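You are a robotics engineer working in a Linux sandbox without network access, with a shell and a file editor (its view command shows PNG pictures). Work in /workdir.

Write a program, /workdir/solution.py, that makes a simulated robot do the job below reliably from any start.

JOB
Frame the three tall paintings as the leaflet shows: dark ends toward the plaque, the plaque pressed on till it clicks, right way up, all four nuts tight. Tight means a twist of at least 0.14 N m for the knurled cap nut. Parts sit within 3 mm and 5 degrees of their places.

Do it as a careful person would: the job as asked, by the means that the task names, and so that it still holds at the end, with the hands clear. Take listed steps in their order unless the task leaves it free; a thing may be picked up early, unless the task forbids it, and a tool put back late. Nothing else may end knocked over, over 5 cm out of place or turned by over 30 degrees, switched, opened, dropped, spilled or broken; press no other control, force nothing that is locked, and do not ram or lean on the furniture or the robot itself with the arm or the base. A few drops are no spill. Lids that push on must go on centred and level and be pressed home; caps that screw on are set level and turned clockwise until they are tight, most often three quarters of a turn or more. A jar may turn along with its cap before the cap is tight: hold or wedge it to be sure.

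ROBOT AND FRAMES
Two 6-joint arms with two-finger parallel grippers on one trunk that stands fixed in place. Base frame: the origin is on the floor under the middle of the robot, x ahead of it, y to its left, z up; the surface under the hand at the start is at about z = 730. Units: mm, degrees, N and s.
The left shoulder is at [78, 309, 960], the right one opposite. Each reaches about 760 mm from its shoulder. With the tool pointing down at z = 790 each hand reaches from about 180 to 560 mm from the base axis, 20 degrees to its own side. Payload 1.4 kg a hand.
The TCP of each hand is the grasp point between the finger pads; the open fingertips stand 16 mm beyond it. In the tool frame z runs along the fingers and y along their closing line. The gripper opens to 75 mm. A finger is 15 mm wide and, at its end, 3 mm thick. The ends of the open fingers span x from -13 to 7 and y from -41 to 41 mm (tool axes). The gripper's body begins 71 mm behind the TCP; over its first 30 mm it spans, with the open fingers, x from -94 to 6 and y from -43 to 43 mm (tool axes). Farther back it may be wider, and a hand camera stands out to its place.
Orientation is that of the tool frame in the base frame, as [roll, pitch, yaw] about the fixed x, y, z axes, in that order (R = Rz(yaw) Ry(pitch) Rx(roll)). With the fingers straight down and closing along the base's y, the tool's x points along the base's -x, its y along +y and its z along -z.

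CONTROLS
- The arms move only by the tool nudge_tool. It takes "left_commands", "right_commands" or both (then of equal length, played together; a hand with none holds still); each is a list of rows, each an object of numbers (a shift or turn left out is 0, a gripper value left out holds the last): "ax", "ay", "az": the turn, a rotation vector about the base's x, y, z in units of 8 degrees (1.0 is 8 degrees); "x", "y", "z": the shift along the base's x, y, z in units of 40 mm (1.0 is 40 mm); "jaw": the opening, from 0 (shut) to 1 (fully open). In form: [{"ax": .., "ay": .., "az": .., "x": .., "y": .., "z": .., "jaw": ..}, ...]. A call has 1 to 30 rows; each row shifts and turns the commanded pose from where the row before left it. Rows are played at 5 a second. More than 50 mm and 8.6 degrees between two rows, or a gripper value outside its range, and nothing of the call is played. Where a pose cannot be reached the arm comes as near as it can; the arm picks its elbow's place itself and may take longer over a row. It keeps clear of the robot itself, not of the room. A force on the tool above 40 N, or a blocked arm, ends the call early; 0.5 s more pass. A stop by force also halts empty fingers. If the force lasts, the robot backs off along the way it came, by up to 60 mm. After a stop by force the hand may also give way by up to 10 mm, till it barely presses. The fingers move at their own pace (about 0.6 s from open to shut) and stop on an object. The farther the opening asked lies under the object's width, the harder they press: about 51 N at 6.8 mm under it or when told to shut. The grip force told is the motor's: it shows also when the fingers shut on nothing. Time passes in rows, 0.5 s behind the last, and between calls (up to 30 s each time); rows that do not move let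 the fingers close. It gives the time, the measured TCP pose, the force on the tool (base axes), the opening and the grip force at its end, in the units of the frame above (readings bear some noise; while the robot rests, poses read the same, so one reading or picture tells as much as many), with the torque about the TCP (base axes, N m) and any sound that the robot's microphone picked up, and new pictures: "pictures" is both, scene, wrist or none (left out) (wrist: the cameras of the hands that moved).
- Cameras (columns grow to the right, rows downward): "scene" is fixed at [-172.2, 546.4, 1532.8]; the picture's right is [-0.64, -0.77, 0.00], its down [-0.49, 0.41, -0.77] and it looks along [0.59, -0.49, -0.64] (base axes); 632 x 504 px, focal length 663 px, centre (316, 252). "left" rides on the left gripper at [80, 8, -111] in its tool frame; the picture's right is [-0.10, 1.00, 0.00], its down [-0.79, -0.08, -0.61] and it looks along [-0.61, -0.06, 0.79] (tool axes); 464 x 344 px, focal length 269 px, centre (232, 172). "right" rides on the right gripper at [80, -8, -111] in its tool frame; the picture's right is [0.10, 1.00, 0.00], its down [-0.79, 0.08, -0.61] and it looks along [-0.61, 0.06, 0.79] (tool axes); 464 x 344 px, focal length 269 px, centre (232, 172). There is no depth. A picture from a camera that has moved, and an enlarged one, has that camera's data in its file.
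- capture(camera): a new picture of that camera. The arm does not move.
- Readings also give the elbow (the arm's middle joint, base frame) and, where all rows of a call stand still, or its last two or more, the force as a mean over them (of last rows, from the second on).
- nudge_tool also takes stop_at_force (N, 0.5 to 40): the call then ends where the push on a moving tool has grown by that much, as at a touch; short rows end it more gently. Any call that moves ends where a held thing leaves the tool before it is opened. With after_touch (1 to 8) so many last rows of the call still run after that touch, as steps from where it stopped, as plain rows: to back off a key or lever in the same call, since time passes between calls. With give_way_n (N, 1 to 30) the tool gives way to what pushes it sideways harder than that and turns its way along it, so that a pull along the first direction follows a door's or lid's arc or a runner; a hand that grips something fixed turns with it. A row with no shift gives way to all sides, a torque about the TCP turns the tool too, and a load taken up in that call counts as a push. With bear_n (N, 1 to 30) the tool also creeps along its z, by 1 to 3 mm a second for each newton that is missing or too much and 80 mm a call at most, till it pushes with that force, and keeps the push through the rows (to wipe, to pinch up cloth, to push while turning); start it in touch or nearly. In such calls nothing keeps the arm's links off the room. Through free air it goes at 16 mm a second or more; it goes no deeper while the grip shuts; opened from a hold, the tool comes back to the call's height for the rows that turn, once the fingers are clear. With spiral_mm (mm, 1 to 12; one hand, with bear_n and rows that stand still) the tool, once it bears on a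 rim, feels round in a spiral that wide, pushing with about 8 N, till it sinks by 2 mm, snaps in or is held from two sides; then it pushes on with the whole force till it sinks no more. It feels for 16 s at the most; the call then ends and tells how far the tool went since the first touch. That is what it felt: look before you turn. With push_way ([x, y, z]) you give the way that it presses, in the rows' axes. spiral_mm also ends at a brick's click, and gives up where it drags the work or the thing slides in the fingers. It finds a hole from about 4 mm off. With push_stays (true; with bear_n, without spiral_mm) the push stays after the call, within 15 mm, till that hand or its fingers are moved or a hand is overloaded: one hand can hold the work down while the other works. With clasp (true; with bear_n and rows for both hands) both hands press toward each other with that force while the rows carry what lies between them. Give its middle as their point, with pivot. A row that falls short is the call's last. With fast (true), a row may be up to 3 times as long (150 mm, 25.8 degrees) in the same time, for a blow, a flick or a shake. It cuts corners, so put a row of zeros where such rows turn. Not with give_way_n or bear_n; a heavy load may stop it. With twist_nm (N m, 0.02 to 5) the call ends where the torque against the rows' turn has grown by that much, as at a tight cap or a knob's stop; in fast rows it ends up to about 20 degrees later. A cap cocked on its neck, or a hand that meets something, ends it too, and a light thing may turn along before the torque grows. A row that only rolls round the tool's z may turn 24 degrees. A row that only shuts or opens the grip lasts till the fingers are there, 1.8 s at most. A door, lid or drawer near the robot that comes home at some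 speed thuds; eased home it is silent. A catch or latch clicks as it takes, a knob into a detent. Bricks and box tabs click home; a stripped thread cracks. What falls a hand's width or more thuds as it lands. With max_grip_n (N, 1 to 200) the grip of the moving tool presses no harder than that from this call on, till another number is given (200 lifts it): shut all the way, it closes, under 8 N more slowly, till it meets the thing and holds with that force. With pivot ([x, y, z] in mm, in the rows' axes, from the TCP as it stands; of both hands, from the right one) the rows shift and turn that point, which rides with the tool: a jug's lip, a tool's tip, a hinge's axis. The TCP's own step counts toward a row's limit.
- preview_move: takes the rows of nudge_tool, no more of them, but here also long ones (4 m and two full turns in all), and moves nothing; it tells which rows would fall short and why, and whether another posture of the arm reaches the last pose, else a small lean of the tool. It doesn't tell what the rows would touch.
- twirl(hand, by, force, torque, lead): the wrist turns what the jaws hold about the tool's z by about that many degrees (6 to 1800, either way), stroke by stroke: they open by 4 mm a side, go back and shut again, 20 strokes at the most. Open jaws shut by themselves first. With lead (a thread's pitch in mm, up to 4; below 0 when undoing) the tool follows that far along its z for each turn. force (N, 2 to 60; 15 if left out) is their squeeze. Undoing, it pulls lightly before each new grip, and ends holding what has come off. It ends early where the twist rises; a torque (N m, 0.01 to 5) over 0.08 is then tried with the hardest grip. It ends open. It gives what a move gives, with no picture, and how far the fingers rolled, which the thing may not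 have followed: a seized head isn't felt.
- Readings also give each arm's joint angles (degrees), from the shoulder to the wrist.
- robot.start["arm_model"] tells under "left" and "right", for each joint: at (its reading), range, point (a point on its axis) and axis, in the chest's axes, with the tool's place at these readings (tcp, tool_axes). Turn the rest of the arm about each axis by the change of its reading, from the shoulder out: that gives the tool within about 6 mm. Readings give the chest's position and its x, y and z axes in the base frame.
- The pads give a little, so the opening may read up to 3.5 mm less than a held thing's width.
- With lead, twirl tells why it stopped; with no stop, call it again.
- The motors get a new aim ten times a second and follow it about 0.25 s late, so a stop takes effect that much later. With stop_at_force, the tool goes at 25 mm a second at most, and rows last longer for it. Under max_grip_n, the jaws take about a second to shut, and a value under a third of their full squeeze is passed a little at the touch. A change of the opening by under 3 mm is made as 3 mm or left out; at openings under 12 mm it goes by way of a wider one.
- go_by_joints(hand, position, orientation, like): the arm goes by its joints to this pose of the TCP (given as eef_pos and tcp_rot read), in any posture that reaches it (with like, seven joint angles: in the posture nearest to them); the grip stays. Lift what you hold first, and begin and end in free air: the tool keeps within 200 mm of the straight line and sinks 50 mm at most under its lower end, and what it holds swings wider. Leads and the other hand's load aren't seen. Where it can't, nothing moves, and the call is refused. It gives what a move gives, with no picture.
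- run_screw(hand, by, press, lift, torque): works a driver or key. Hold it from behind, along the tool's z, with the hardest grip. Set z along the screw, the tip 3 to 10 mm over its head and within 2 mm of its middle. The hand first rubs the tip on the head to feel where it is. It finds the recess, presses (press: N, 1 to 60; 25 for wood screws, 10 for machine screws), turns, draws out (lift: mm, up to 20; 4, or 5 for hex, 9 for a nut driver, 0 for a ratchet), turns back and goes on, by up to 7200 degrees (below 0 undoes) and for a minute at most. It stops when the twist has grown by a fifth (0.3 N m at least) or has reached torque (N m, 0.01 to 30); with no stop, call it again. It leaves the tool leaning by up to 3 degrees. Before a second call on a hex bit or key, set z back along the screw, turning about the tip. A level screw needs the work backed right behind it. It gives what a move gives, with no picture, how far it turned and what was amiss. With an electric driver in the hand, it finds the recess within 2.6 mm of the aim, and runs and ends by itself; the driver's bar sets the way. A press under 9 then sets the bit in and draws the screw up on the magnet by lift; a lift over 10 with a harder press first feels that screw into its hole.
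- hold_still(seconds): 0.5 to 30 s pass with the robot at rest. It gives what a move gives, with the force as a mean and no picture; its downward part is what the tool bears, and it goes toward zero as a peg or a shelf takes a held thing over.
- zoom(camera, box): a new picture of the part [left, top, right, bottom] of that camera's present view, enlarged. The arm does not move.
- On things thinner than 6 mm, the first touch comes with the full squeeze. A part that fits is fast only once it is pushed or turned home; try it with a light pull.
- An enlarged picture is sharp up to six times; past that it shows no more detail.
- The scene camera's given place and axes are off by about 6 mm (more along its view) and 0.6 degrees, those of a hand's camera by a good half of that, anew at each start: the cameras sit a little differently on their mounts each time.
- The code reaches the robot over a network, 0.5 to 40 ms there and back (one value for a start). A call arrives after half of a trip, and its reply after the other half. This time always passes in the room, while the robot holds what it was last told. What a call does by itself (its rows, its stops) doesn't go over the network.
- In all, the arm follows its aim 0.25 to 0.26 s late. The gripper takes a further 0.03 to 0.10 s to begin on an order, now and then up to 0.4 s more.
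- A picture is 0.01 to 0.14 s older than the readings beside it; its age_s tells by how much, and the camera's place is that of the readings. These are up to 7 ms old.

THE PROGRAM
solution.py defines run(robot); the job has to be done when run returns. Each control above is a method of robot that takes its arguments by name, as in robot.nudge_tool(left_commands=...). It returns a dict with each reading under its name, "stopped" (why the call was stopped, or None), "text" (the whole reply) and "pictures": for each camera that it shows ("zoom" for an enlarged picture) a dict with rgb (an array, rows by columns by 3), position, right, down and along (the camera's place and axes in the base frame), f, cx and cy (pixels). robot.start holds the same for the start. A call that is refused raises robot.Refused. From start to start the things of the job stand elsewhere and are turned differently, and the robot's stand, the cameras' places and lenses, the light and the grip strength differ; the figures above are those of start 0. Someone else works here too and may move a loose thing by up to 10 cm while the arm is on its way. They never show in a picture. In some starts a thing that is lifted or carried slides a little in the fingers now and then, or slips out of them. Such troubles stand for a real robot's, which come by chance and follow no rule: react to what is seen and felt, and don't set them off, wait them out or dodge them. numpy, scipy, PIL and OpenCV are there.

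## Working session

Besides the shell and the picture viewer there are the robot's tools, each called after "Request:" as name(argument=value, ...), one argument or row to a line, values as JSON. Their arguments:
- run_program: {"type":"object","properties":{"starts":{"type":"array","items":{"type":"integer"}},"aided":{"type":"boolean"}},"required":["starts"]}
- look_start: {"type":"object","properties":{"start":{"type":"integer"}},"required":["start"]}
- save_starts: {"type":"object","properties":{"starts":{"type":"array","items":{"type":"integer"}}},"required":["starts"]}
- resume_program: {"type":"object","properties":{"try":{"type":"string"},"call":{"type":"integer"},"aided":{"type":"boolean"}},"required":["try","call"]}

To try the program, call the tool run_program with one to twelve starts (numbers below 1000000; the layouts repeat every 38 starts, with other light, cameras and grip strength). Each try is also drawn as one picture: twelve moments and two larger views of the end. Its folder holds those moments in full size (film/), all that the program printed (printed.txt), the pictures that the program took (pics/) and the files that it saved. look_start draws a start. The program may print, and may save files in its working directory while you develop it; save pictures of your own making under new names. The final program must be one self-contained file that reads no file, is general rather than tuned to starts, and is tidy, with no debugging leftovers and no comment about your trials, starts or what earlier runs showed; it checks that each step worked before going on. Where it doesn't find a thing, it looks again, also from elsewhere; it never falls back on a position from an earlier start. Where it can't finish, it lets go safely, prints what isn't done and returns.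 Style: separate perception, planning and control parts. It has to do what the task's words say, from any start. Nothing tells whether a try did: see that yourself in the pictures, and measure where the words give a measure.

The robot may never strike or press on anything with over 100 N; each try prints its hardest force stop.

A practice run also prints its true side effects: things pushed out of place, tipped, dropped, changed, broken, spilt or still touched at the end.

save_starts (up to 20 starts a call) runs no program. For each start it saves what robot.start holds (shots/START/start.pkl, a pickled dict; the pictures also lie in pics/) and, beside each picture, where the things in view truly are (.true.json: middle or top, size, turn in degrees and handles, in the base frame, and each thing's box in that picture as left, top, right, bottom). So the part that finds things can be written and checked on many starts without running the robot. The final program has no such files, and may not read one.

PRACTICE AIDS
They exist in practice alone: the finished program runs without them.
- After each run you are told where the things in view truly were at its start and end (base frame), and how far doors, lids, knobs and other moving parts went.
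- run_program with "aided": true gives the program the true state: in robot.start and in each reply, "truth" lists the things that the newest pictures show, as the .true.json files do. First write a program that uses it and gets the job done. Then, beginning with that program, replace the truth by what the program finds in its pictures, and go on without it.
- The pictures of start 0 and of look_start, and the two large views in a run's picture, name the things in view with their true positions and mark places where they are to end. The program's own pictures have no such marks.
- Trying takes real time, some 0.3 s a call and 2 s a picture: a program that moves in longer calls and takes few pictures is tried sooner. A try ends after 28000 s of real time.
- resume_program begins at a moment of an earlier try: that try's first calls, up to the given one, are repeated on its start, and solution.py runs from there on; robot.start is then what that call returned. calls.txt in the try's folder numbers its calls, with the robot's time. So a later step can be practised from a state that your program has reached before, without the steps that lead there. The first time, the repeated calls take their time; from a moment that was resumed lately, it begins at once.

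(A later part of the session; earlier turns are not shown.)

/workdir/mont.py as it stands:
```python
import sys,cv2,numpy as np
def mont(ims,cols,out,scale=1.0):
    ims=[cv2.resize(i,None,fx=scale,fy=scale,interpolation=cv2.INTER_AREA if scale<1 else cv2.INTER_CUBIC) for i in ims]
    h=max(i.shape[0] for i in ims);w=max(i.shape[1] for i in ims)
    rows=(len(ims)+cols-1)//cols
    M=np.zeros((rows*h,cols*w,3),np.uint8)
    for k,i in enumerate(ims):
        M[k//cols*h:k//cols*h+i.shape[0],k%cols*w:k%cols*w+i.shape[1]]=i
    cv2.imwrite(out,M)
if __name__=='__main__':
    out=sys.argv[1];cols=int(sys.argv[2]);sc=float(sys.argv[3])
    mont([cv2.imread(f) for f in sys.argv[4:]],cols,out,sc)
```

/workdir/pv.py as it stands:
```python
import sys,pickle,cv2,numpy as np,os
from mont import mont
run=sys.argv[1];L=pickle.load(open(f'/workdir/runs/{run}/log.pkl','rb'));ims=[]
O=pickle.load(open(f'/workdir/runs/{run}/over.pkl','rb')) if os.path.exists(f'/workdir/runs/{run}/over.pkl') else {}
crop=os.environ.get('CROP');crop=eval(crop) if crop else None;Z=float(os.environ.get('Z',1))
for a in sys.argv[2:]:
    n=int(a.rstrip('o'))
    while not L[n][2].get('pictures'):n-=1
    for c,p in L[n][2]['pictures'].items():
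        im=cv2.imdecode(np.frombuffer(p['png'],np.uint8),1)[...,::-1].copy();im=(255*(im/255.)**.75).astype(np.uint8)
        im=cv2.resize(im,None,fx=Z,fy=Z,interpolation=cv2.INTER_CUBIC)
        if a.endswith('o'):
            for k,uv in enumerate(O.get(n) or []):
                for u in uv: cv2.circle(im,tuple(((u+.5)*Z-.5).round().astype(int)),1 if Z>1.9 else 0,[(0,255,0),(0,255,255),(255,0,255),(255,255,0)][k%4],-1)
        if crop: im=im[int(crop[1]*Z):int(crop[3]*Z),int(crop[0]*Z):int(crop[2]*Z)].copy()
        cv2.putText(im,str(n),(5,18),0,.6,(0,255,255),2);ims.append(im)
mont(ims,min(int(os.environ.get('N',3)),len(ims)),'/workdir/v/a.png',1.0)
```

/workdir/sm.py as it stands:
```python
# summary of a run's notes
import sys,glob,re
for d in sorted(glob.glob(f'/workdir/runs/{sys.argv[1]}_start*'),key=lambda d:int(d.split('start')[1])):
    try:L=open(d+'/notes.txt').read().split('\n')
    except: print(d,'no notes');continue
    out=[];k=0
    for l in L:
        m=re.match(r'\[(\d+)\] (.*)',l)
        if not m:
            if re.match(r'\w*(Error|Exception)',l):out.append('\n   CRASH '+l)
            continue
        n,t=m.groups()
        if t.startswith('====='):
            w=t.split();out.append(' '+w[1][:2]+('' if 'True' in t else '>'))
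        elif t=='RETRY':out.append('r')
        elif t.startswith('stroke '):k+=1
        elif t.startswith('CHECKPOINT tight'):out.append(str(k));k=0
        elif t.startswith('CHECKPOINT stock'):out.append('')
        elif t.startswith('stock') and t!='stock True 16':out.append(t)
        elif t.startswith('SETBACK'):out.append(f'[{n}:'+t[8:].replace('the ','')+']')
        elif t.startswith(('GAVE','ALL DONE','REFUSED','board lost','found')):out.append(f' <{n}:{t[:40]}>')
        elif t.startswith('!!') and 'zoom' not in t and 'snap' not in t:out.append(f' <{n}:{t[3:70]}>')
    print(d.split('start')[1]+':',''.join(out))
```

Request:
run_program(
  starts=[0,1,9,14,19,32,34,2,17,5],
)

```text
start 0: the program ran to its end; ended at 1462 s after 1136 calls; force stops 0; side effects: fr nut3 is still touched; picture: runs/027_start0/film.png
truly, at the start (base frame, mm): frame back board middle [431.0, -132.0, 752.0], turned -97.0 degrees; mounting cleat middle [363.0, -321.0, 745.0], turned -74.0 degrees; tall orange painting middle [500.0, -410.0, 746.0], turned -90.0 degrees; mounting cleat middle [352.0, -384.0, 745.0], turned -90.0 degrees; tall pink painting middle [500.0, -492.0, 746.0], turned -90.0 degrees; mounting cleat middle [352.0, -450.0, 745.0], turned -90.0 degrees; tall blue painting middle [500.0, -328.0, 746.0], turned -90.0 degrees; long frame rail middle [440.0, 267.0, 750.0], turned -4.0 degrees; short frame rail middle [433.0, 171.0, 750.0], turned -4.0 degrees; long frame rail middle [437.0, 219.0, 750.0], turned -4.0 degrees; short frame rail middle [430.0, 124.0, 750.0], turned -4.0 degrees; title plaque middle [352.0, -508.0, 745.0], turned 0.0 degrees; knurled cap nut middle [284.0, 129.0, 739.0], turned 74.0 degrees; knurled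 cap nut middle [399.0, 69.0, 746.0], turned -94.0 degrees; knurled cap nut middle [453.0, 65.0, 746.0], turned -94.0 degrees; knurled cap nut middle [506.0, 36.0, 746.0], turned 78.0 degrees
truly, at the end (base frame, mm): frame back board middle [404.0, -143.0, 752.0], turned -96.0 degrees; tall orange painting middle [420.0, -81.0, 755.0], turned -96.0 degrees; tall pink painting middle [414.0, -144.0, 755.0], turned -97.0 degrees; tall blue painting middle [406.0, -207.0, 755.0], turned -96.0 degrees; long frame rail middle [314.0, -133.0, 753.0], turned -96.0 degrees; short frame rail middle [415.0, -33.0, 753.0], turned -6.0 degrees; long frame rail middle [493.0, -152.0, 753.0], turned -96.0 degrees; short frame rail middle [391.0, -252.0, 753.0], turned -6.0 degrees; title plaque middle [338.0, -136.0, 748.0], turned -97.0 degrees; knurled cap nut middle [399.0, 69.0, 746.0], turned -94.0 degrees; knurled cap nut middle [453.0, 65.0, 746.0], turned -94.0 degrees; knurled cap nut middle [297.0, -472.0, 921.0], turned 159.0 degrees; canvas board middle [430.0, -410.0, 734.0], turned -90.0 degrees; frame rail board middle [433.0, 161.0, 734.0], turned -94.0 degrees; red tea towel middle [677.0, -565.0, 748.0], its own corners [[714.0, -529.0, 731.0], [626.0, -496.0, 754.0], [590.0, -537.0, 733.0], [682.0, -694.0, 731.0]], 33% lying open
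Trying again: the board is no longer where it was
Trying again: the board is no longer where it was
Trying again: the nut is no longer where it was
Trying again: the nut is no longer where it was
Trying again: the board is no longer where it was
Trying again: the board is no longer where it was
Trying again: the board is no longer where it was
Trying again: the board is no longer where it was

start 1: the program ran to its end; ended at 2823 s after 2242 calls; force stops 0; side effects: none; picture: runs/027_start1/film.png
truly, at the start (base frame, mm): frame back board middle [410.0, 28.0, 752.0], turned -15.0 degrees; mounting cleat middle [352.0, -168.0, 745.0], turned -90.0 degrees; tall orange painting middle [500.0, -260.0, 746.0], turned -90.0 degrees; mounting cleat middle [352.0, -234.0, 745.0], turned -90.0 degrees; tall pink painting middle [500.0, -342.0, 746.0], turned -90.0 degrees; mounting cleat middle [352.0, -300.0, 745.0], turned -90.0 degrees; tall blue painting middle [500.0, -178.0, 746.0], turned -90.0 degrees; long frame rail middle [410.0, 438.0, 750.0], turned 7.0 degrees; short frame rail middle [422.0, 343.0, 750.0], turned 7.0 degrees; long frame rail middle [416.0, 390.0, 750.0], turned 7.0 degrees; short frame rail middle [427.0, 295.0, 750.0], turned 7.0 degrees; title plaque middle [303.0, -364.0, 745.0], turned -24.0 degrees; knurled cap nut middle [292.0, 206.0, 742.0], turned 94.0 degrees; knurled cap nut middle [389.0, 233.0, 746.0], turned 4.0 degrees; knurled cap nut middle [446.0, 222.0, 746.0], turned 174.0 degrees; knurled cap nut middle [510.0, 230.0, 746.0], turned -137.0 degrees
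truly, at the end (base frame, mm): frame back board middle [392.0, 28.0, 752.0], turned -3.0 degrees; tall orange painting middle [328.0, 41.0, 755.0], turned -3.0 degrees; tall pink painting middle [392.0, 39.0, 755.0], turned -3.0 degrees; tall blue painting middle [456.0, 34.0, 755.0], turned -3.0 degrees; long frame rail middle [387.0, -61.0, 753.0], turned -3.0 degrees; short frame rail middle [282.0, 35.0, 753.0], turned -93.0 degrees; long frame rail middle [398.0, 118.0, 753.0], turned -3.0 degrees; short frame rail middle [502.0, 22.0, 753.0], turned -94.0 degrees; title plaque middle [388.0, -38.0, 748.0], turned -3.0 degrees; knurled cap nut middle [292.0, 207.0, 742.0], turned 93.0 degrees; knurled cap nut middle [389.0, 233.0, 746.0], turned 4.0 degrees; knurled cap nut middle [446.0, 222.0, 746.0], turned 174.0 degrees; knurled cap nut middle [508.0, 112.0, 773.0], turned -157.0 degrees; frame rail board middle [423.0, 333.0, 734.0], turned -83.0 degrees; canvas board middle [430.0, -260.0, 734.0], turned -90.0 degrees; red tea towel middle [677.0, -415.0, 748.0], its own corners [[714.0, -379.0, 731.0], [626.0, -346.0, 754.0], [590.0, -387.0, 733.0], [682.0, -544.0, 731.0]], 33% lying open
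Trying again: the board is no longer where it was
Trying again: the board can't be found
Trying again: the board is no longer where it was
Trying again: the board can't be found
Trying again: the board is no longer where it was
Trying again: the board can't be found
Trying again: the nut is no longer where it was
Trying again: the board can't be found
Trying again: the board can't be found
Trying again: the board can't be found
Trying again: the board can't be found
Trying again: the board can't be found
Trying again: a nut doesn't run down its stud
Trying again: the board can't be found
Trying again: the arm was stopped (stopped in row 25 (left hand): the held thing left the tool; the commanded pose is now the measured one)

start 9: the program ran to its end; ended at 1365 s after 1060 calls; force stops 0; side effects: none; picture: runs/027_start9/film.png
truly, at the start (base frame, mm): frame back board middle [489.0, -106.0, 752.0], turned 177.0 degrees; mounting cleat middle [402.0, -268.0, 745.0], turned -90.0 degrees; tall orange painting middle [550.0, -360.0, 746.0], turned -90.0 degrees; mounting cleat middle [402.0, -334.0, 745.0], turned -90.0 degrees; tall pink painting middle [550.0, -442.0, 746.0], turned -90.0 degrees; mounting cleat middle [402.0, -400.0, 745.0], turned -90.0 degrees; tall blue painting middle [550.0, -278.0, 746.0], turned -90.0 degrees; long frame rail middle [418.0, 357.0, 739.0], turned -174.0 degrees; short frame rail middle [480.0, 215.0, 750.0], turned 0.0 degrees; long frame rail middle [480.0, 263.0, 750.0], turned 0.0 degrees; short frame rail middle [524.0, 161.0, 750.0], turned -174.0 degrees; title plaque middle [345.0, -462.0, 745.0], turned 67.0 degrees; knurled cap nut middle [354.0, 94.0, 746.0], turned 153.0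 degrees; knurled cap nut middle [453.0, 110.0, 746.0], turned -90.0 degrees; knurled cap nut middle [494.0, 109.0, 746.0], turned -78.0 degrees; knurled cap nut middle [561.0, 110.0, 746.0], turned -90.0 degrees
truly, at the end (base frame, mm): frame back board middle [408.0, -116.0, 752.0], turned 179.0 degrees; tall orange painting middle [472.0, -128.0, 755.0], turned 179.0 degrees; tall pink painting middle [409.0, -127.0, 755.0], turned 179.0 degrees; tall blue painting middle [344.0, -126.0, 755.0], turned 179.0 degrees; long frame rail middle [580.0, -47.0, 739.0], turned 95.0 degrees; long frame rail middle [407.0, -206.0, 753.0], turned -1.0 degrees; short frame rail middle [524.0, 161.0, 750.0], turned -174.0 degrees; title plaque middle [409.0, -50.0, 748.0], turned 180.0 degrees; knurled cap nut middle [354.0, 94.0, 746.0], turned 153.0 degrees; knurled cap nut middle [453.0, 110.0, 746.0], turned -90.0 degrees; knurled cap nut middle [494.0, 109.0, 746.0], turned -78.0 degrees; knurled cap nut middle [561.0, 110.0, 746.0], turned -90.0 degrees; canvas board middle [480.0, -360.0, 734.0], turned -90.0 degrees; frame rail board middle [480.0, 205.0, 734.0], turned -90.0 degrees
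Trying again: the plaque won't go on
Trying again: the plaque won't go on
Trying again: the long rail is no longer where it was
Trying again: the long rail is no longer where it was
Trying again: the long rail is no longer where it was
Trying again: the long rail is no longer where it was
Trying again: the long rail is no longer where it was
Trying again: the long rail is no longer where it was

start 14: the program ran to its end; ended at 563 s after 430 calls; force stops 0; side effects: fr cleat2 is still touched; picture: runs/027_start14/film.png
truly, at the start (base frame, mm): frame back board middle [552.0, -42.0, 752.0], turned -88.0 degrees; mounting cleat middle [452.0, -218.0, 745.0], turned -90.0 degrees; tall orange painting middle [600.0, -310.0, 746.0], turned -90.0 degrees; mounting cleat middle [452.0, -284.0, 745.0], turned -90.0 degrees; tall pink painting middle [582.0, -388.0, 746.0], turned -79.0 degrees; mounting cleat middle [452.0, -350.0, 745.0], turned -90.0 degrees; tall blue painting middle [600.0, -228.0, 746.0], turned -90.0 degrees; long frame rail middle [505.0, 394.0, 748.0], turned 163.0 degrees; short frame rail middle [371.0, 154.0, 739.0], turned -95.0 degrees; long frame rail middle [533.0, 309.0, 750.0], turned -3.0 degrees; short frame rail middle [529.0, 213.0, 750.0], turned -3.0 degrees; title plaque middle [452.0, -408.0, 745.0], turned 0.0 degrees; knurled cap nut middle [445.0, 160.0, 746.0], turned -93.0 degrees; knurled cap nut middle [497.0, 178.0, 746.0], turned -107.0 degrees; knurled cap nut middle [553.0, 155.0, 746.0], turned -93.0 degrees; knurled cap nut middle [578.0, 251.0, 746.0], turned 175.0 degrees
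truly, at the end (base frame, mm): frame back board middle [552.0, -42.0, 752.0], turned -88.0 degrees; mounting cleat middle [559.0, 22.0, 748.0], turned -88.0 degrees; tall orange painting middle [600.0, -310.0, 746.0], turned -90.0 degrees; mounting cleat middle [562.0, -42.0, 748.0], turned -88.0 degrees; tall pink painting middle [582.0, -388.0, 746.0], turned -79.0 degrees; mounting cleat middle [290.0, -477.0, 916.0], turned -90.0 degrees; tall blue painting middle [600.0, -228.0, 746.0], turned -90.0 degrees; long frame rail middle [505.0, 394.0, 748.0], turned 163.0 degrees; short frame rail middle [371.0, 154.0, 739.0], turned -95.0 degrees; long frame rail middle [533.0, 309.0, 750.0], turned -3.0 degrees; short frame rail middle [529.0, 213.0, 750.0], turned -3.0 degrees; title plaque middle [452.0, -408.0, 745.0], turned 0.0 degrees; knurled cap nut middle [445.0, 160.0, 746.0], turned -93.0 degrees; knurled cap nut middle [497.0, 178.0, 746.0], turned -107.0 degrees; knurled cap nut middle [553.0, 155.0, 746.0], turned -93.0 degrees; knurled cap nut middle [578.0, 251.0, 746.0], turned 175.0 degrees
Trying again: the short rail can't be taken out of the board's way
Trying again: the short rail can't be taken out of the board's way
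Trying again: the short rail can't be taken out of the board's way
Trying again: the short rail can't be taken out of the board's way
Trying again: the short rail can't be taken out of the board's way
Trying again: the short rail can't be taken out of the board's way
Trying again: the short rail can't be taken out of the board's way
Trying again: the short rail can't be taken out of the board's way
Trying again: the cleat has slid too far in the fingers
Trying again: a place is out of reach
Trying again: the cleat has slid too far in the fingers
Trying again: a place is out of reach
Trying again: the cleat has slid too far in the fingers
Trying again: a place is out of reach
Trying again: the cleat has slid too far in the fingers

start 19: the program ran to its end; ended at 1707 s after 1339 calls; force stops 0; side effects: none; picture: runs/027_start19/film.png
truly, at the start (base frame, mm): frame back board middle [387.0, -131.0, 752.0], turned 25.0 degrees; mounting cleat middle [302.0, -318.0, 745.0], turned -90.0 degrees; tall orange painting middle [450.0, -410.0, 746.0], turned -90.0 degrees; mounting cleat middle [289.0, -371.0, 745.0], turned -90.0 degrees; tall pink painting middle [444.0, -525.0, 746.0], turned 129.0 degrees; mounting cleat middle [302.0, -450.0, 745.0], turned -90.0 degrees; tall blue painting middle [450.0, -328.0, 746.0], turned -90.0 degrees; long frame rail middle [382.0, 299.0, 748.0], turned 7.0 degrees; short frame rail middle [386.0, 170.0, 750.0], turned -2.0 degrees; long frame rail middle [438.0, 240.0, 750.0], turned 179.0 degrees; short frame rail middle [384.0, 122.0, 750.0], turned -2.0 degrees; title plaque middle [331.0, -514.0, 745.0], turned -8.0 degrees; knurled cap nut middle [239.0, 119.0, 741.0], turned -68.0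 degrees; knurled cap nut middle [355.0, 66.0, 746.0], turned -92.0 degrees; knurled cap nut middle [420.0, 66.0, 746.0], turned 63.0 degrees; knurled cap nut middle [463.0, 62.0, 746.0], turned -92.0 degrees
truly, at the end (base frame, mm): frame back board middle [419.0, -7.0, 761.0], turned 24.0 degrees; tall orange painting middle [358.0, -25.0, 765.0], turned 25.0 degrees; tall pink painting middle [415.0, 2.0, 766.0], turned 23.0 degrees; tall blue painting middle [473.0, 27.0, 765.0], turned 24.0 degrees; long frame rail middle [456.0, -89.0, 752.0], turned 24.0 degrees; short frame rail middle [319.0, -53.0, 762.0], turned -66.0 degrees; long frame rail middle [383.0, 74.0, 773.0], turned -156.0 degrees; short frame rail middle [520.0, 39.0, 762.0], turned 114.0 degrees; title plaque middle [446.0, -66.0, 750.0], turned 25.0 degrees; knurled cap nut middle [484.0, 117.0, 797.0], turned 134.0 degrees; canvas board middle [380.0, -410.0, 734.0], turned -90.0 degrees; frame rail board middle [384.0, 171.0, 734.0], turned -90.0 degrees; red tea towel middle [627.0, -565.0, 748.0], its own corners [[664.0, -529.0, 731.0], [576.0, -496.0, 754.0], [540.0, -537.0, 733.0], [632.0, -694.0, 731.0]], 33% lying open; yellow t-shirt middle [668.0, 344.0, 761.0], its own corners (two of the hem, then the upper outer ends) [[657.0, 376.0, 739.0], [650.0, 350.0, 731.0], [582.0, 286.0, 731.0], [768.0, 371.0, 732.0]], the middle of its top edge [685.0, 300.0, 732.0], 21% lying open
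Trying again: the plaque's title can't be read
Trying again: the plaque won't go on
Trying again: the board is no longer where it was
Trying again: a place is out of reach
Trying again: the arm was stopped (stopped in row 12 (left hand): the held thing left the tool; the commanded pose is now the measured one)
Trying again: the board can't be found

start 32: the program ran to its end; ended at 1906 s after 1528 calls; force stops 0; side effects: fr nut1 is still touched; picture: runs/027_start32/film.png
truly, at the start (base frame, mm): frame back board middle [510.0, 68.0, 752.0], turned -180.0 degrees; mounting cleat middle [402.0, -118.0, 745.0], turned -90.0 degrees; tall orange painting middle [550.0, -210.0, 746.0], turned -90.0 degrees; mounting cleat middle [402.0, -184.0, 745.0], turned -90.0 degrees; tall pink painting middle [550.0, -292.0, 746.0], turned -90.0 degrees; mounting cleat middle [355.0, -249.0, 745.0], turned 96.0 degrees; tall blue painting middle [550.0, -128.0, 746.0], turned -90.0 degrees; long frame rail middle [527.0, 492.0, 749.0], turned 13.0 degrees; short frame rail middle [471.0, 363.0, 750.0], turned 1.0 degrees; long frame rail middle [470.0, 411.0, 750.0], turned 1.0 degrees; short frame rail middle [472.0, 315.0, 750.0], turned 1.0 degrees; title plaque middle [419.0, -319.0, 745.0], turned -117.0 degrees; knurled cap nut middle [321.0, 338.0, 739.0], turned 94.0 degrees; knurled cap nut middle [429.0, 245.0, 746.0], turned 92.0 degrees; knurled cap nut middle [516.0, 243.0, 746.0], turned 34.0 degrees; knurled cap nut middle [554.0, 260.0, 746.0], turned -89.0 degrees
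truly, at the end (base frame, mm): frame back board middle [406.0, 50.0, 752.0], turned -180.0 degrees; tall orange painting middle [469.0, 40.0, 755.0], turned -179.0 degrees; tall pink painting middle [407.0, 39.0, 755.0], turned -180.0 degrees; tall blue painting middle [341.0, 39.0, 755.0], turned -179.0 degrees; long frame rail middle [405.0, 141.0, 753.0], turned 0.0 degrees; short frame rail middle [515.0, 51.0, 753.0], turned -90.0 degrees; long frame rail middle [407.0, -40.0, 753.0], turned 1.0 degrees; short frame rail middle [296.0, 50.0, 753.0], turned -89.0 degrees; title plaque middle [405.0, 116.0, 748.0], turned -180.0 degrees; knurled cap nut middle [321.0, 338.0, 739.0], turned 94.0 degrees; knurled cap nut middle [300.0, -477.0, 912.0], turned 52.0 degrees; knurled cap nut middle [516.0, 243.0, 746.0], turned 34.0 degrees; knurled cap nut middle [554.0, 260.0, 746.0], turned -89.0 degrees; frame rail board middle [471.0, 353.0, 734.0], turned -89.0 degrees; canvas board middle [480.0, -210.0, 734.0], turned -90.0 degrees
Trying again: the nut doesn't sit right
Trying again: the nut won't go on
Trying again: the nut won't go on
Trying again: the nut won't go on

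start 34: the program ran to its end; ended at 893 s after 713 calls; force stops 0; side effects: none; picture: runs/027_start34/film.png
truly, at the start (base frame, mm): frame back board middle [571.0, -79.0, 752.0], turned -87.0 degrees; mounting cleat middle [450.0, -267.0, 745.0], turned -88.0 degrees; tall orange painting middle [601.0, -355.0, 746.0], turned -88.0 degrees; mounting cleat middle [452.0, -333.0, 745.0], turned -88.0 degrees; tall pink painting middle [603.0, -437.0, 746.0], turned -88.0 degrees; mounting cleat middle [454.0, -399.0, 745.0], turned -88.0 degrees; tall blue painting middle [599.0, -273.0, 746.0], turned -88.0 degrees; long frame rail middle [558.0, 368.0, 739.0], turned -4.0 degrees; short frame rail middle [530.0, 215.0, 750.0], turned 0.0 degrees; long frame rail middle [530.0, 263.0, 750.0], turned 0.0 degrees; short frame rail middle [530.0, 167.0, 750.0], turned 0.0 degrees; title plaque middle [455.0, -457.0, 745.0], turned 2.0 degrees; knurled cap nut middle [399.0, 101.0, 746.0], turned 14.0 degrees; knurled cap nut middle [505.0, 87.0, 746.0], turned -105.0 degrees; knurled cap nut middle [543.0, 78.0, 746.0], turned 163.0 degrees; knurled cap nut middle [611.0, 110.0, 746.0], turned -90.0 degrees
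truly, at the end (base frame, mm): frame back board middle [450.0, -79.0, 752.0], turned -88.0 degrees; tall blue painting middle [462.0, -143.0, 755.0], turned -87.0 degrees; long frame rail middle [529.0, 313.0, 747.0], turned -6.0 degrees; short frame rail middle [528.0, 208.0, 750.0], turned 5.0 degrees; long frame rail middle [540.0, -76.0, 753.0], turned -88.0 degrees; short frame rail middle [530.0, 167.0, 750.0], turned 0.0 degrees; title plaque middle [384.0, -81.0, 748.0], turned -88.0 degrees; knurled cap nut middle [399.0, 101.0, 746.0], turned 14.0 degrees; knurled cap nut middle [543.0, 78.0, 746.0], turned 163.0 degrees; knurled cap nut middle [611.0, 110.0, 746.0], turned -90.0 degrees; canvas board middle [531.0, -357.0, 734.0], turned -88.0 degrees; frame rail board middle [530.0, 205.0, 734.0], turned -90.0 degrees
Trying again: the long rail is no longer where it was
Trying again: the fingers missed the long rail
Trying again: the fingers missed the long rail
Trying again: the fingers didn't get around the long rail
Trying again: the fingers didn't get around the long rail
Trying again: the fingers didn't get around the long rail

start 2: the program ran to its end; ended at 671 s after 514 calls; force stops 0; side effects: fr cleat2 is still touched; picture: runs/027_start2/film.png
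truly, at the start (base frame, mm): frame back board middle [570.0, 22.0, 752.0], turned 97.0 degrees; mounting cleat middle [460.0, -166.0, 745.0], turned 84.0 degrees; tall orange painting middle [599.0, -258.0, 746.0], turned -89.0 degrees; mounting cleat middle [407.0, -246.0, 745.0], turned 93.0 degrees; tall pink painting middle [600.0, -340.0, 746.0], turned -89.0 degrees; mounting cleat middle [451.0, -300.0, 745.0], turned -89.0 degrees; tall blue painting middle [598.0, -176.0, 746.0], turned -89.0 degrees; long frame rail middle [531.0, 412.0, 750.0], turned 1.0 degrees; short frame rail middle [533.0, 316.0, 750.0], turned 1.0 degrees; long frame rail middle [532.0, 364.0, 750.0], turned 1.0 degrees; short frame rail middle [377.0, 244.0, 742.0], turned -89.0 degrees; title plaque middle [452.0, -358.0, 745.0], turned 1.0 degrees; knurled cap nut middle [426.0, 183.0, 746.0], turned -77.0 degrees; knurled cap nut middle [507.0, 211.0, 746.0], turned -89.0 degrees; knurled cap nut middle [561.0, 212.0, 746.0], turned -89.0 degrees; knurled cap nut middle [615.0, 213.0, 746.0], turned -89.0 degrees
truly, at the end (base frame, mm): frame back board middle [441.0, 26.0, 752.0], turned 90.0 degrees; mounting cleat middle [431.0, -38.0, 748.0], turned 90.0 degrees; tall orange painting middle [599.0, -258.0, 746.0], turned -89.0 degrees; tall pink painting middle [600.0, -340.0, 746.0], turned -89.0 degrees; mounting cleat middle [287.0, -486.0, 915.0], turned -90.0 degrees; tall blue painting middle [598.0, -176.0, 746.0], turned -89.0 degrees; long frame rail middle [531.0, 412.0, 750.0], turned 1.0 degrees; short frame rail middle [533.0, 316.0, 750.0], turned 1.0 degrees; short frame rail middle [509.0, 268.0, 750.0], turned -1.0 degrees; title plaque middle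 [452.0, -358.0, 745.0], turned 1.0 degrees; knurled cap nut middle [426.0, 183.0, 746.0], turned -77.0 degrees; knurled cap nut middle [507.0, 211.0, 746.0], turned -89.0 degrees; knurled cap nut middle [561.0, 212.0, 746.0], turned -89.0 degrees; frame rail board middle [533.0, 306.0, 734.0], turned -89.0 degrees; canvas board middle [529.0, -259.0, 734.0], turned -89.0 degrees
Trying again: the cleat has slid too far in the fingers
Trying again: the cleat has slid too far in the fingers
Trying again: the cleat has slid too far in the fingers
Trying again: a place is out of reach
Trying again: the cleat has slid too far in the fingers
Trying again: the cleat has slid too far in the fingers
Trying again: the cleat has slid too far in the fingers

start 17: the program ran to its end; ended at 1305 s after 1099 calls; force stops 0; side effects: none; picture: runs/027_start17/film.png
truly, at the start (base frame, mm): frame back board middle [573.0, 23.0, 752.0], turned -89.0 degrees; mounting cleat middle [405.0, -174.0, 745.0], turned 79.0 degrees; tall orange painting middle [600.0, -260.0, 746.0], turned -90.0 degrees; mounting cleat middle [504.0, -167.0, 745.0], turned 173.0 degrees; tall pink painting middle [600.0, -342.0, 746.0], turned -90.0 degrees; mounting cleat middle [419.0, -275.0, 745.0], turned 92.0 degrees; tall blue painting middle [600.0, -178.0, 746.0], turned -90.0 degrees; long frame rail middle [535.0, 423.0, 750.0], turned 3.0 degrees; short frame rail middle [539.0, 327.0, 750.0], turned 3.0 degrees; long frame rail middle [537.0, 375.0, 750.0], turned 3.0 degrees; short frame rail middle [542.0, 279.0, 750.0], turned 3.0 degrees; title plaque middle [452.0, -358.0, 745.0], turned 0.0 degrees; knurled cap nut middle [370.0, 201.0, 738.0],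 turned -73.0 degrees; knurled cap nut middle [517.0, 221.0, 746.0], turned -87.0 degrees; knurled cap nut middle [554.0, 245.0, 746.0], turned 19.0 degrees; knurled cap nut middle [625.0, 226.0, 746.0], turned -87.0 degrees
truly, at the end (base frame, mm): frame back board middle [444.0, 24.0, 752.0], turned -90.0 degrees; tall orange painting middle [453.0, 87.0, 755.0], turned -90.0 degrees; tall pink painting middle [454.0, 23.0, 755.0], turned -90.0 degrees; mounting cleat middle [455.0, -40.0, 748.0], turned 90.0 degrees; tall blue painting middle [535.0, -120.0, 743.0], turned -89.0 degrees; long frame rail middle [535.0, 423.0, 750.0], turned 3.0 degrees; short frame rail middle [539.0, 327.0, 750.0], turned 3.0 degrees; long frame rail middle [537.0, 375.0, 750.0], turned 3.0 degrees; short frame rail middle [542.0, 279.0, 750.0], turned 3.0 degrees; title plaque middle [452.0, -358.0, 745.0], turned 0.0 degrees; knurled cap nut middle [517.0, 221.0, 746.0], turned -87.0 degrees; knurled cap nut middle [554.0, 245.0, 746.0], turned 19.0 degrees; knurled cap nut middle [625.0, 226.0, 746.0], turned -87.0 degrees; frame rail board middle [540.0, 317.0, 734.0], turned -87.0 degrees; canvas board middle [530.0, -260.0, 734.0], turned -90.0 degrees
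Trying again: the arm was stopped (stopped in row 8 (right hand): the held thing left the tool; the commanded pose is now the measured one)

start 5: the program ran to its end; ended at 600 s after 466 calls; force stops 0; side effects: none; picture: runs/027_start5/film.png
truly, at the start (base frame, mm): frame back board middle [536.0, -42.0, 752.0], turned -93.0 degrees; mounting cleat middle [452.0, -218.0, 745.0], turned -90.0 degrees; tall orange painting middle [600.0, -310.0, 746.0], turned -90.0 degrees; mounting cleat middle [452.0, -284.0, 745.0], turned -90.0 degrees; tall pink painting middle [600.0, -392.0, 746.0], turned -90.0 degrees; mounting cleat middle [452.0, -350.0, 745.0], turned -90.0 degrees; tall blue painting middle [600.0, -228.0, 746.0], turned -90.0 degrees; long frame rail middle [546.0, 347.0, 750.0], turned -1.0 degrees; short frame rail middle [560.0, 290.0, 750.0], turned 4.0 degrees; long frame rail middle [367.0, 233.0, 742.0], turned 94.0 degrees; short frame rail middle [543.0, 203.0, 750.0], turned -1.0 degrees; title plaque middle [452.0, -408.0, 745.0], turned 0.0 degrees; knurled cap nut middle [420.0, 234.0, 746.0], turned 105.0 degrees; knurled cap nut middle [498.0, 161.0, 746.0], turned -154.0 degrees; knurled cap nut middle [568.0, 155.0, 746.0], turned 30.0 degrees; knurled cap nut middle [623.0, 144.0, 746.0], turned -91.0 degrees
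truly, at the end (base frame, mm): frame back board middle [442.0, -44.0, 752.0], turned -90.0 degrees; tall orange painting middle [451.0, 19.0, 755.0], turned -90.0 degrees; tall pink painting middle [451.0, -45.0, 755.0], turned -90.0 degrees; tall blue painting middle [452.0, -109.0, 755.0], turned -90.0 degrees; long frame rail middle [546.0, 347.0, 750.0], turned -1.0 degrees; short frame rail middle [560.0, 290.0, 750.0], turned 4.0 degrees; long frame rail middle [367.0, 233.0, 742.0], turned 94.0 degrees; short frame rail middle [543.0, 203.0, 750.0], turned -1.0 degrees; title plaque middle [452.0, -408.0, 745.0], turned 0.0 degrees; knurled cap nut middle [420.0, 234.0, 746.0], turned 105.0 degrees; knurled cap nut middle [498.0, 161.0, 746.0], turned -154.0 degrees; knurled cap nut middle [568.0, 155.0, 746.0], turned 30.0 degrees; knurled cap nut middle [623.0, 144.0, 746.0], turned -91.0 degrees; canvas board middle [530.0, -310.0, 734.0], turned -90.0 degrees; frame rail board middle [544.0, 241.0, 734.0], turned -91.0 degrees
Trying again: no plaque can be taken
Trying again: no plaque can be taken
Trying again: no plaque can be taken
Trying again: no plaque can be taken
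Trying again: no plaque can be taken
Trying again: no plaque can be taken
Trying again: no plaque can be taken
```

```bash
cd /workdir; python3 sm.py 027
```

```text
0:  cl cl cl or pi bl pl> plrrr lo> lo lo sh[681:board is no longer where it was] sh sh nu[840:board is no longer where it was] nu[889:nut is no longer where it was] nu[930:nut is no longer where it was] nu[978:board is no longer where it was] nu[1030:board is no longer where it was] nu[1081:board is no longer where it was] nu[1133:board is no longer where it was] <1133:GAVE UP>
1:  cl cl cl or pi bl pl lo lo sh sh[652:board is no longer where it was] <668:board lost>[781:board can't be found] sh[815:board is no longer where it was] <832:board lost>[945:board can't be found] sh[978:board is no longer where it was] <995:board lost>[1108:board can't be found] shrr nu[1216:nut is no longer where it was] <1220:board lost>[1333:board can't be found] <1337:board lost>[1455:board can't be found] <1459:board lost>[1577:board can't be found] <1581:board lost>[1699:board can't be found] <1703:board lost>[1821:board can't be found] nurrrr[1984:a nut doesn't run down its stud] <1991:board lost>[2104:board can't be found] <2237:nudge_tool stopped in row 25 (left hand): the held thing left the t>[2239:arm was stopped (stopped in row 25 (left hand): held thing left tool; commanded pose is now measured one)] <2239:GAVE UP>
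2:  cl cl cl[294:cleat has slid too far in fingers] cl[337:cleat has slid too far in fingers] cl[380:cleat has slid too far in fingers][382:a place is out of reach] cl[422:cleat has slid too far in fingers] cl[466:cleat has slid too far in fingers] cl[511:cleat has slid too far in fingers] <511:GAVE UP>
5:  cl cl cl or pi bl[409:no plaque can be taken][418:no plaque can be taken][427:no plaque can be taken][436:no plaque can be taken][445:no plaque can be taken][454:no plaque can be taken][463:no plaque can be taken] <463:GAVE UP>
9:  cl cl cl or> or pi> pi bl> bl plrrrrrrrr[614:plaque won't go on] plrrrrrrrr[749:plaque won't go on] plrr lo> lo lo> lo[997:long rail is no longer where it was] lo[1009:long rail is no longer where it was] lo[1021:long rail is no longer where it was] lo[1033:long rail is no longer where it was] lo[1045:long rail is no longer where it was] lo[1057:long rail is no longer where it was] <1057:GAVE UP>
14: [101:short rail can't be taken out of board's way][109:short rail can't be taken out of board's way][117:short rail can't be taken out of board's way][125:short rail can't be taken out of board's way][133:short rail can't be taken out of board's way][141:short rail can't be taken out of board's way][149:short rail can't be taken out of board's way][157:short rail can't be taken out of board's way] cl cl cl[293:cleat has slid too far in fingers][295:a place is out of reach] cl[338:cleat has slid too far in fingers][340:a place is out of reach] cl[381:cleat has slid too far in fingers][383:a place is out of reach] cl[427:cleat has slid too far in fingers] <427:GAVE UP>
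17:  cl cl cl or pi bl <397:nudge_tool stopped in row 8 (right hand): the held thing left the t>[399:arm was stopped (stopped in row 8 (right hand): held thing left tool; commanded pose is now measured one)] <520:found blue painting [ 532.37 -110.67  73> <642:found blue painting [ 534.15 -107.34  73> <857:found blue painting [ 531.99 -109.94  73> <974:found blue painting [ 533.23 -107.63  73> <1096:found blue painting [ 531.97 -110.25  73> <1096:GAVE UP>
19:  cl cl cl or pi bl[407:plaque's title can't be read] plrrrrrrrr[587:plaque won't go on] plrr lo lo> lo shr shrrr nu[1067:board is no longer where it was] nu[1208:a place is out of reach] <1212:nudge_tool stopped in row 12 (left hand): the held thing left the t>[1214:arm was stopped (stopped in row 12 (left hand): held thing left tool; commanded pose is now measured one)] <1223:board lost>[1336:board can't be found] <1336:GAVE UP>
32:  cl cl cl or> or pi> pi bl> bl plrrr lo lo sh shr nurrrrrrr[1039:nut doesn't sit right] <1079:found nut [321.67 -57.41 744.25] 89.43 F> <1109:found nut [309.55 -26.01 772.15] 52.2 Fa> nu> nurrrrrrrr[1261:nut won't go on] nurrrrrrrr[1377:nut won't go on] nurrrrrrrr[1525:nut won't go on] <1525:GAVE UP>
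34:  cl cl cl or pi bl plr lo lo> lo[573:long rail is no longer where it was] lo>[602:fingers missed long rail] lo>[632:fingers missed long rail] lo>[658:fingers didn't get around long rail] lo>[684:fingers didn't get around long rail] lo>[710:fingers didn't get around long rail] <710:GAVE UP>
```

```bash
cd /workdir
n(){ grep -v -E 'steer|zoom' runs/$1/notes.txt | awk -F'[][]' -v a=$2 -v b=$3 '$2>=a && $2<=b' | cut -c1-${4:-140}; }; declare -f n > nn.sh; n 027_start0 677 681; n 027_start0 836 840; n 027_start1 648 668; Z=1.3 N=2 python3 pv.py 027_start0 681o 840o; cp v/a.png v/b.png;  Z=1.3 N=2 python3 pv.py 027_start1 652o 668o; python3 -c "
import cv2,numpy as np;cv2.imwrite('v/a.png',np.vstack([cv2.imread('v/b.png'),cv2.imread('v/a.png')]))"
```

```text
[677] lifted 0.74 0.67  [-0.68  1.43  0.39  0.27]
[681] over 0.66 0.43 [ 1.23 -2.21 52.42 -0.01 -0.35  0.01] [-0.43  1.29  0.46  0.16]
[681] SETBACK the board is no longer where it was
[836] lifted 0.54 None  [-1.4   0.45  1.92  0.  ]
[840] over 0.44 0.38 [-0.37  0.6  25.02 -0.1   0.56 -0.07] [-1.4   0.45  1.92  0.  ]
[840] SETBACK the board is no longer where it was
[648] lifted 0.8 None  [ 0.62 -0.6  -0.56  0.09]
[652] over 0.77 None [ 0.18  0.79 50.5   0.02 -0.24  0.34] [ 0.72 -0.46 -0.52  0.09]
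[652] SETBACK the board is no longer where it was
[659] set down [-2.91 -2.61 -1.21 -0.04  0.76 -0.29]
[668] board lost
```

View /workdir/v/a.png

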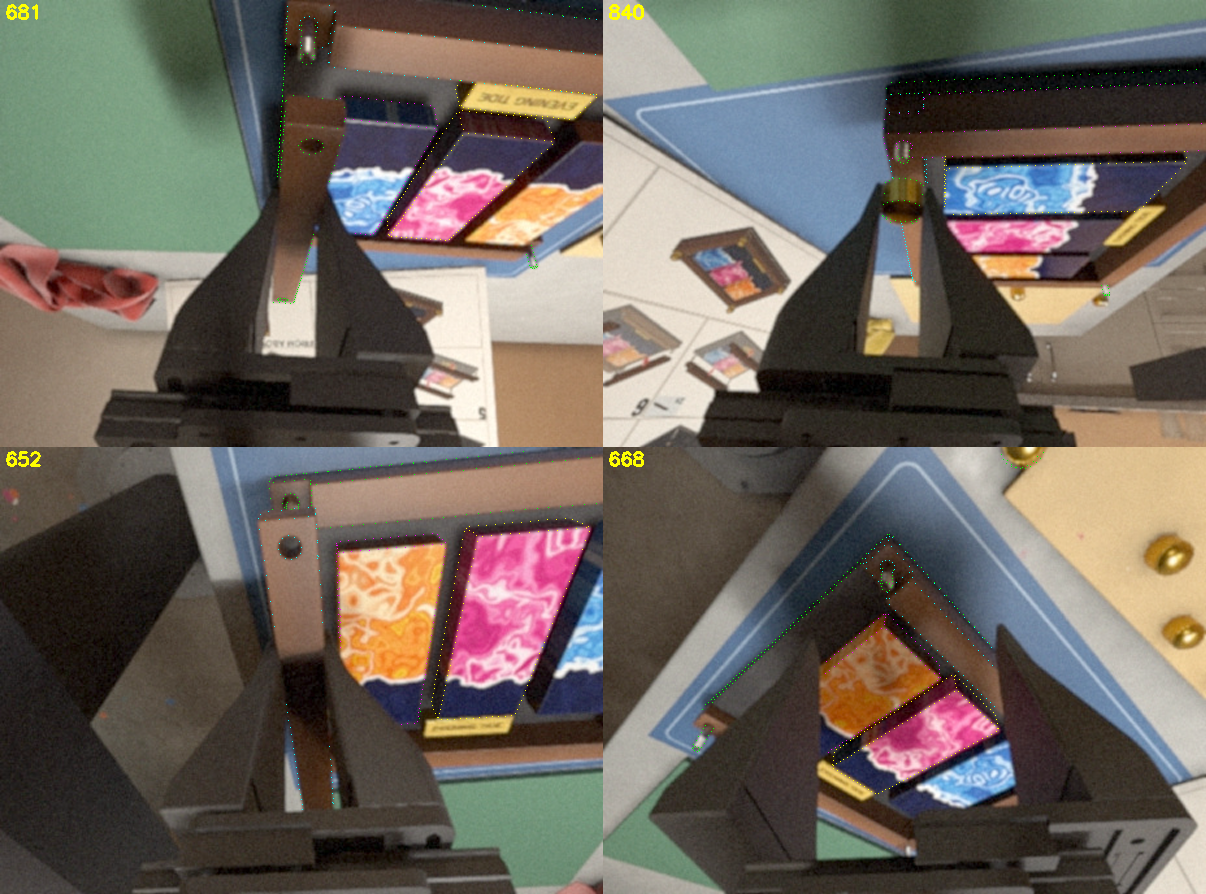

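```bash
cd /workdir; wc -l src/*.py; cat build.sh
```

```text
   152 src/a_geom.py
   200 src/b_shapes.py
   129 src/c_track.py
   232 src/d_world.py
    56 src/dev_fit.py
    75 src/dev_main.py
    17 src/dev_rec.py
   225 src/e_find.py
    20 src/exp10.py
    16 src/exp11.py
    16 src/exp12.py
    16 src/exp13.py
    17 src/exp14.py
    34 src/exp15.py
    31 src/exp16.py
    31 src/exp17.py
    46 src/exp2.py
    46 src/exp3.py
    43 src/exp4.py
    53 src/exp5.py
    33 src/exp6.py
    11 src/exp7.py
    14 src/exp8.py
    15 src/exp9.py
   376 src/f_plan.py
   210 src/g_control.py
   502 src/h_job.py
  2616 total
#!/bin/bash
cd /workdir; (echo "import os; os.environ['OPENBLAS_NUM_THREADS']='1'"; cat src/[a-h]_*.py src/dev_main.py src/$1.py) > solution.py; python3 -m pyflakes solution.py 2>/dev/null | head; python3 -c "exec(open('solution.py').read())"
```

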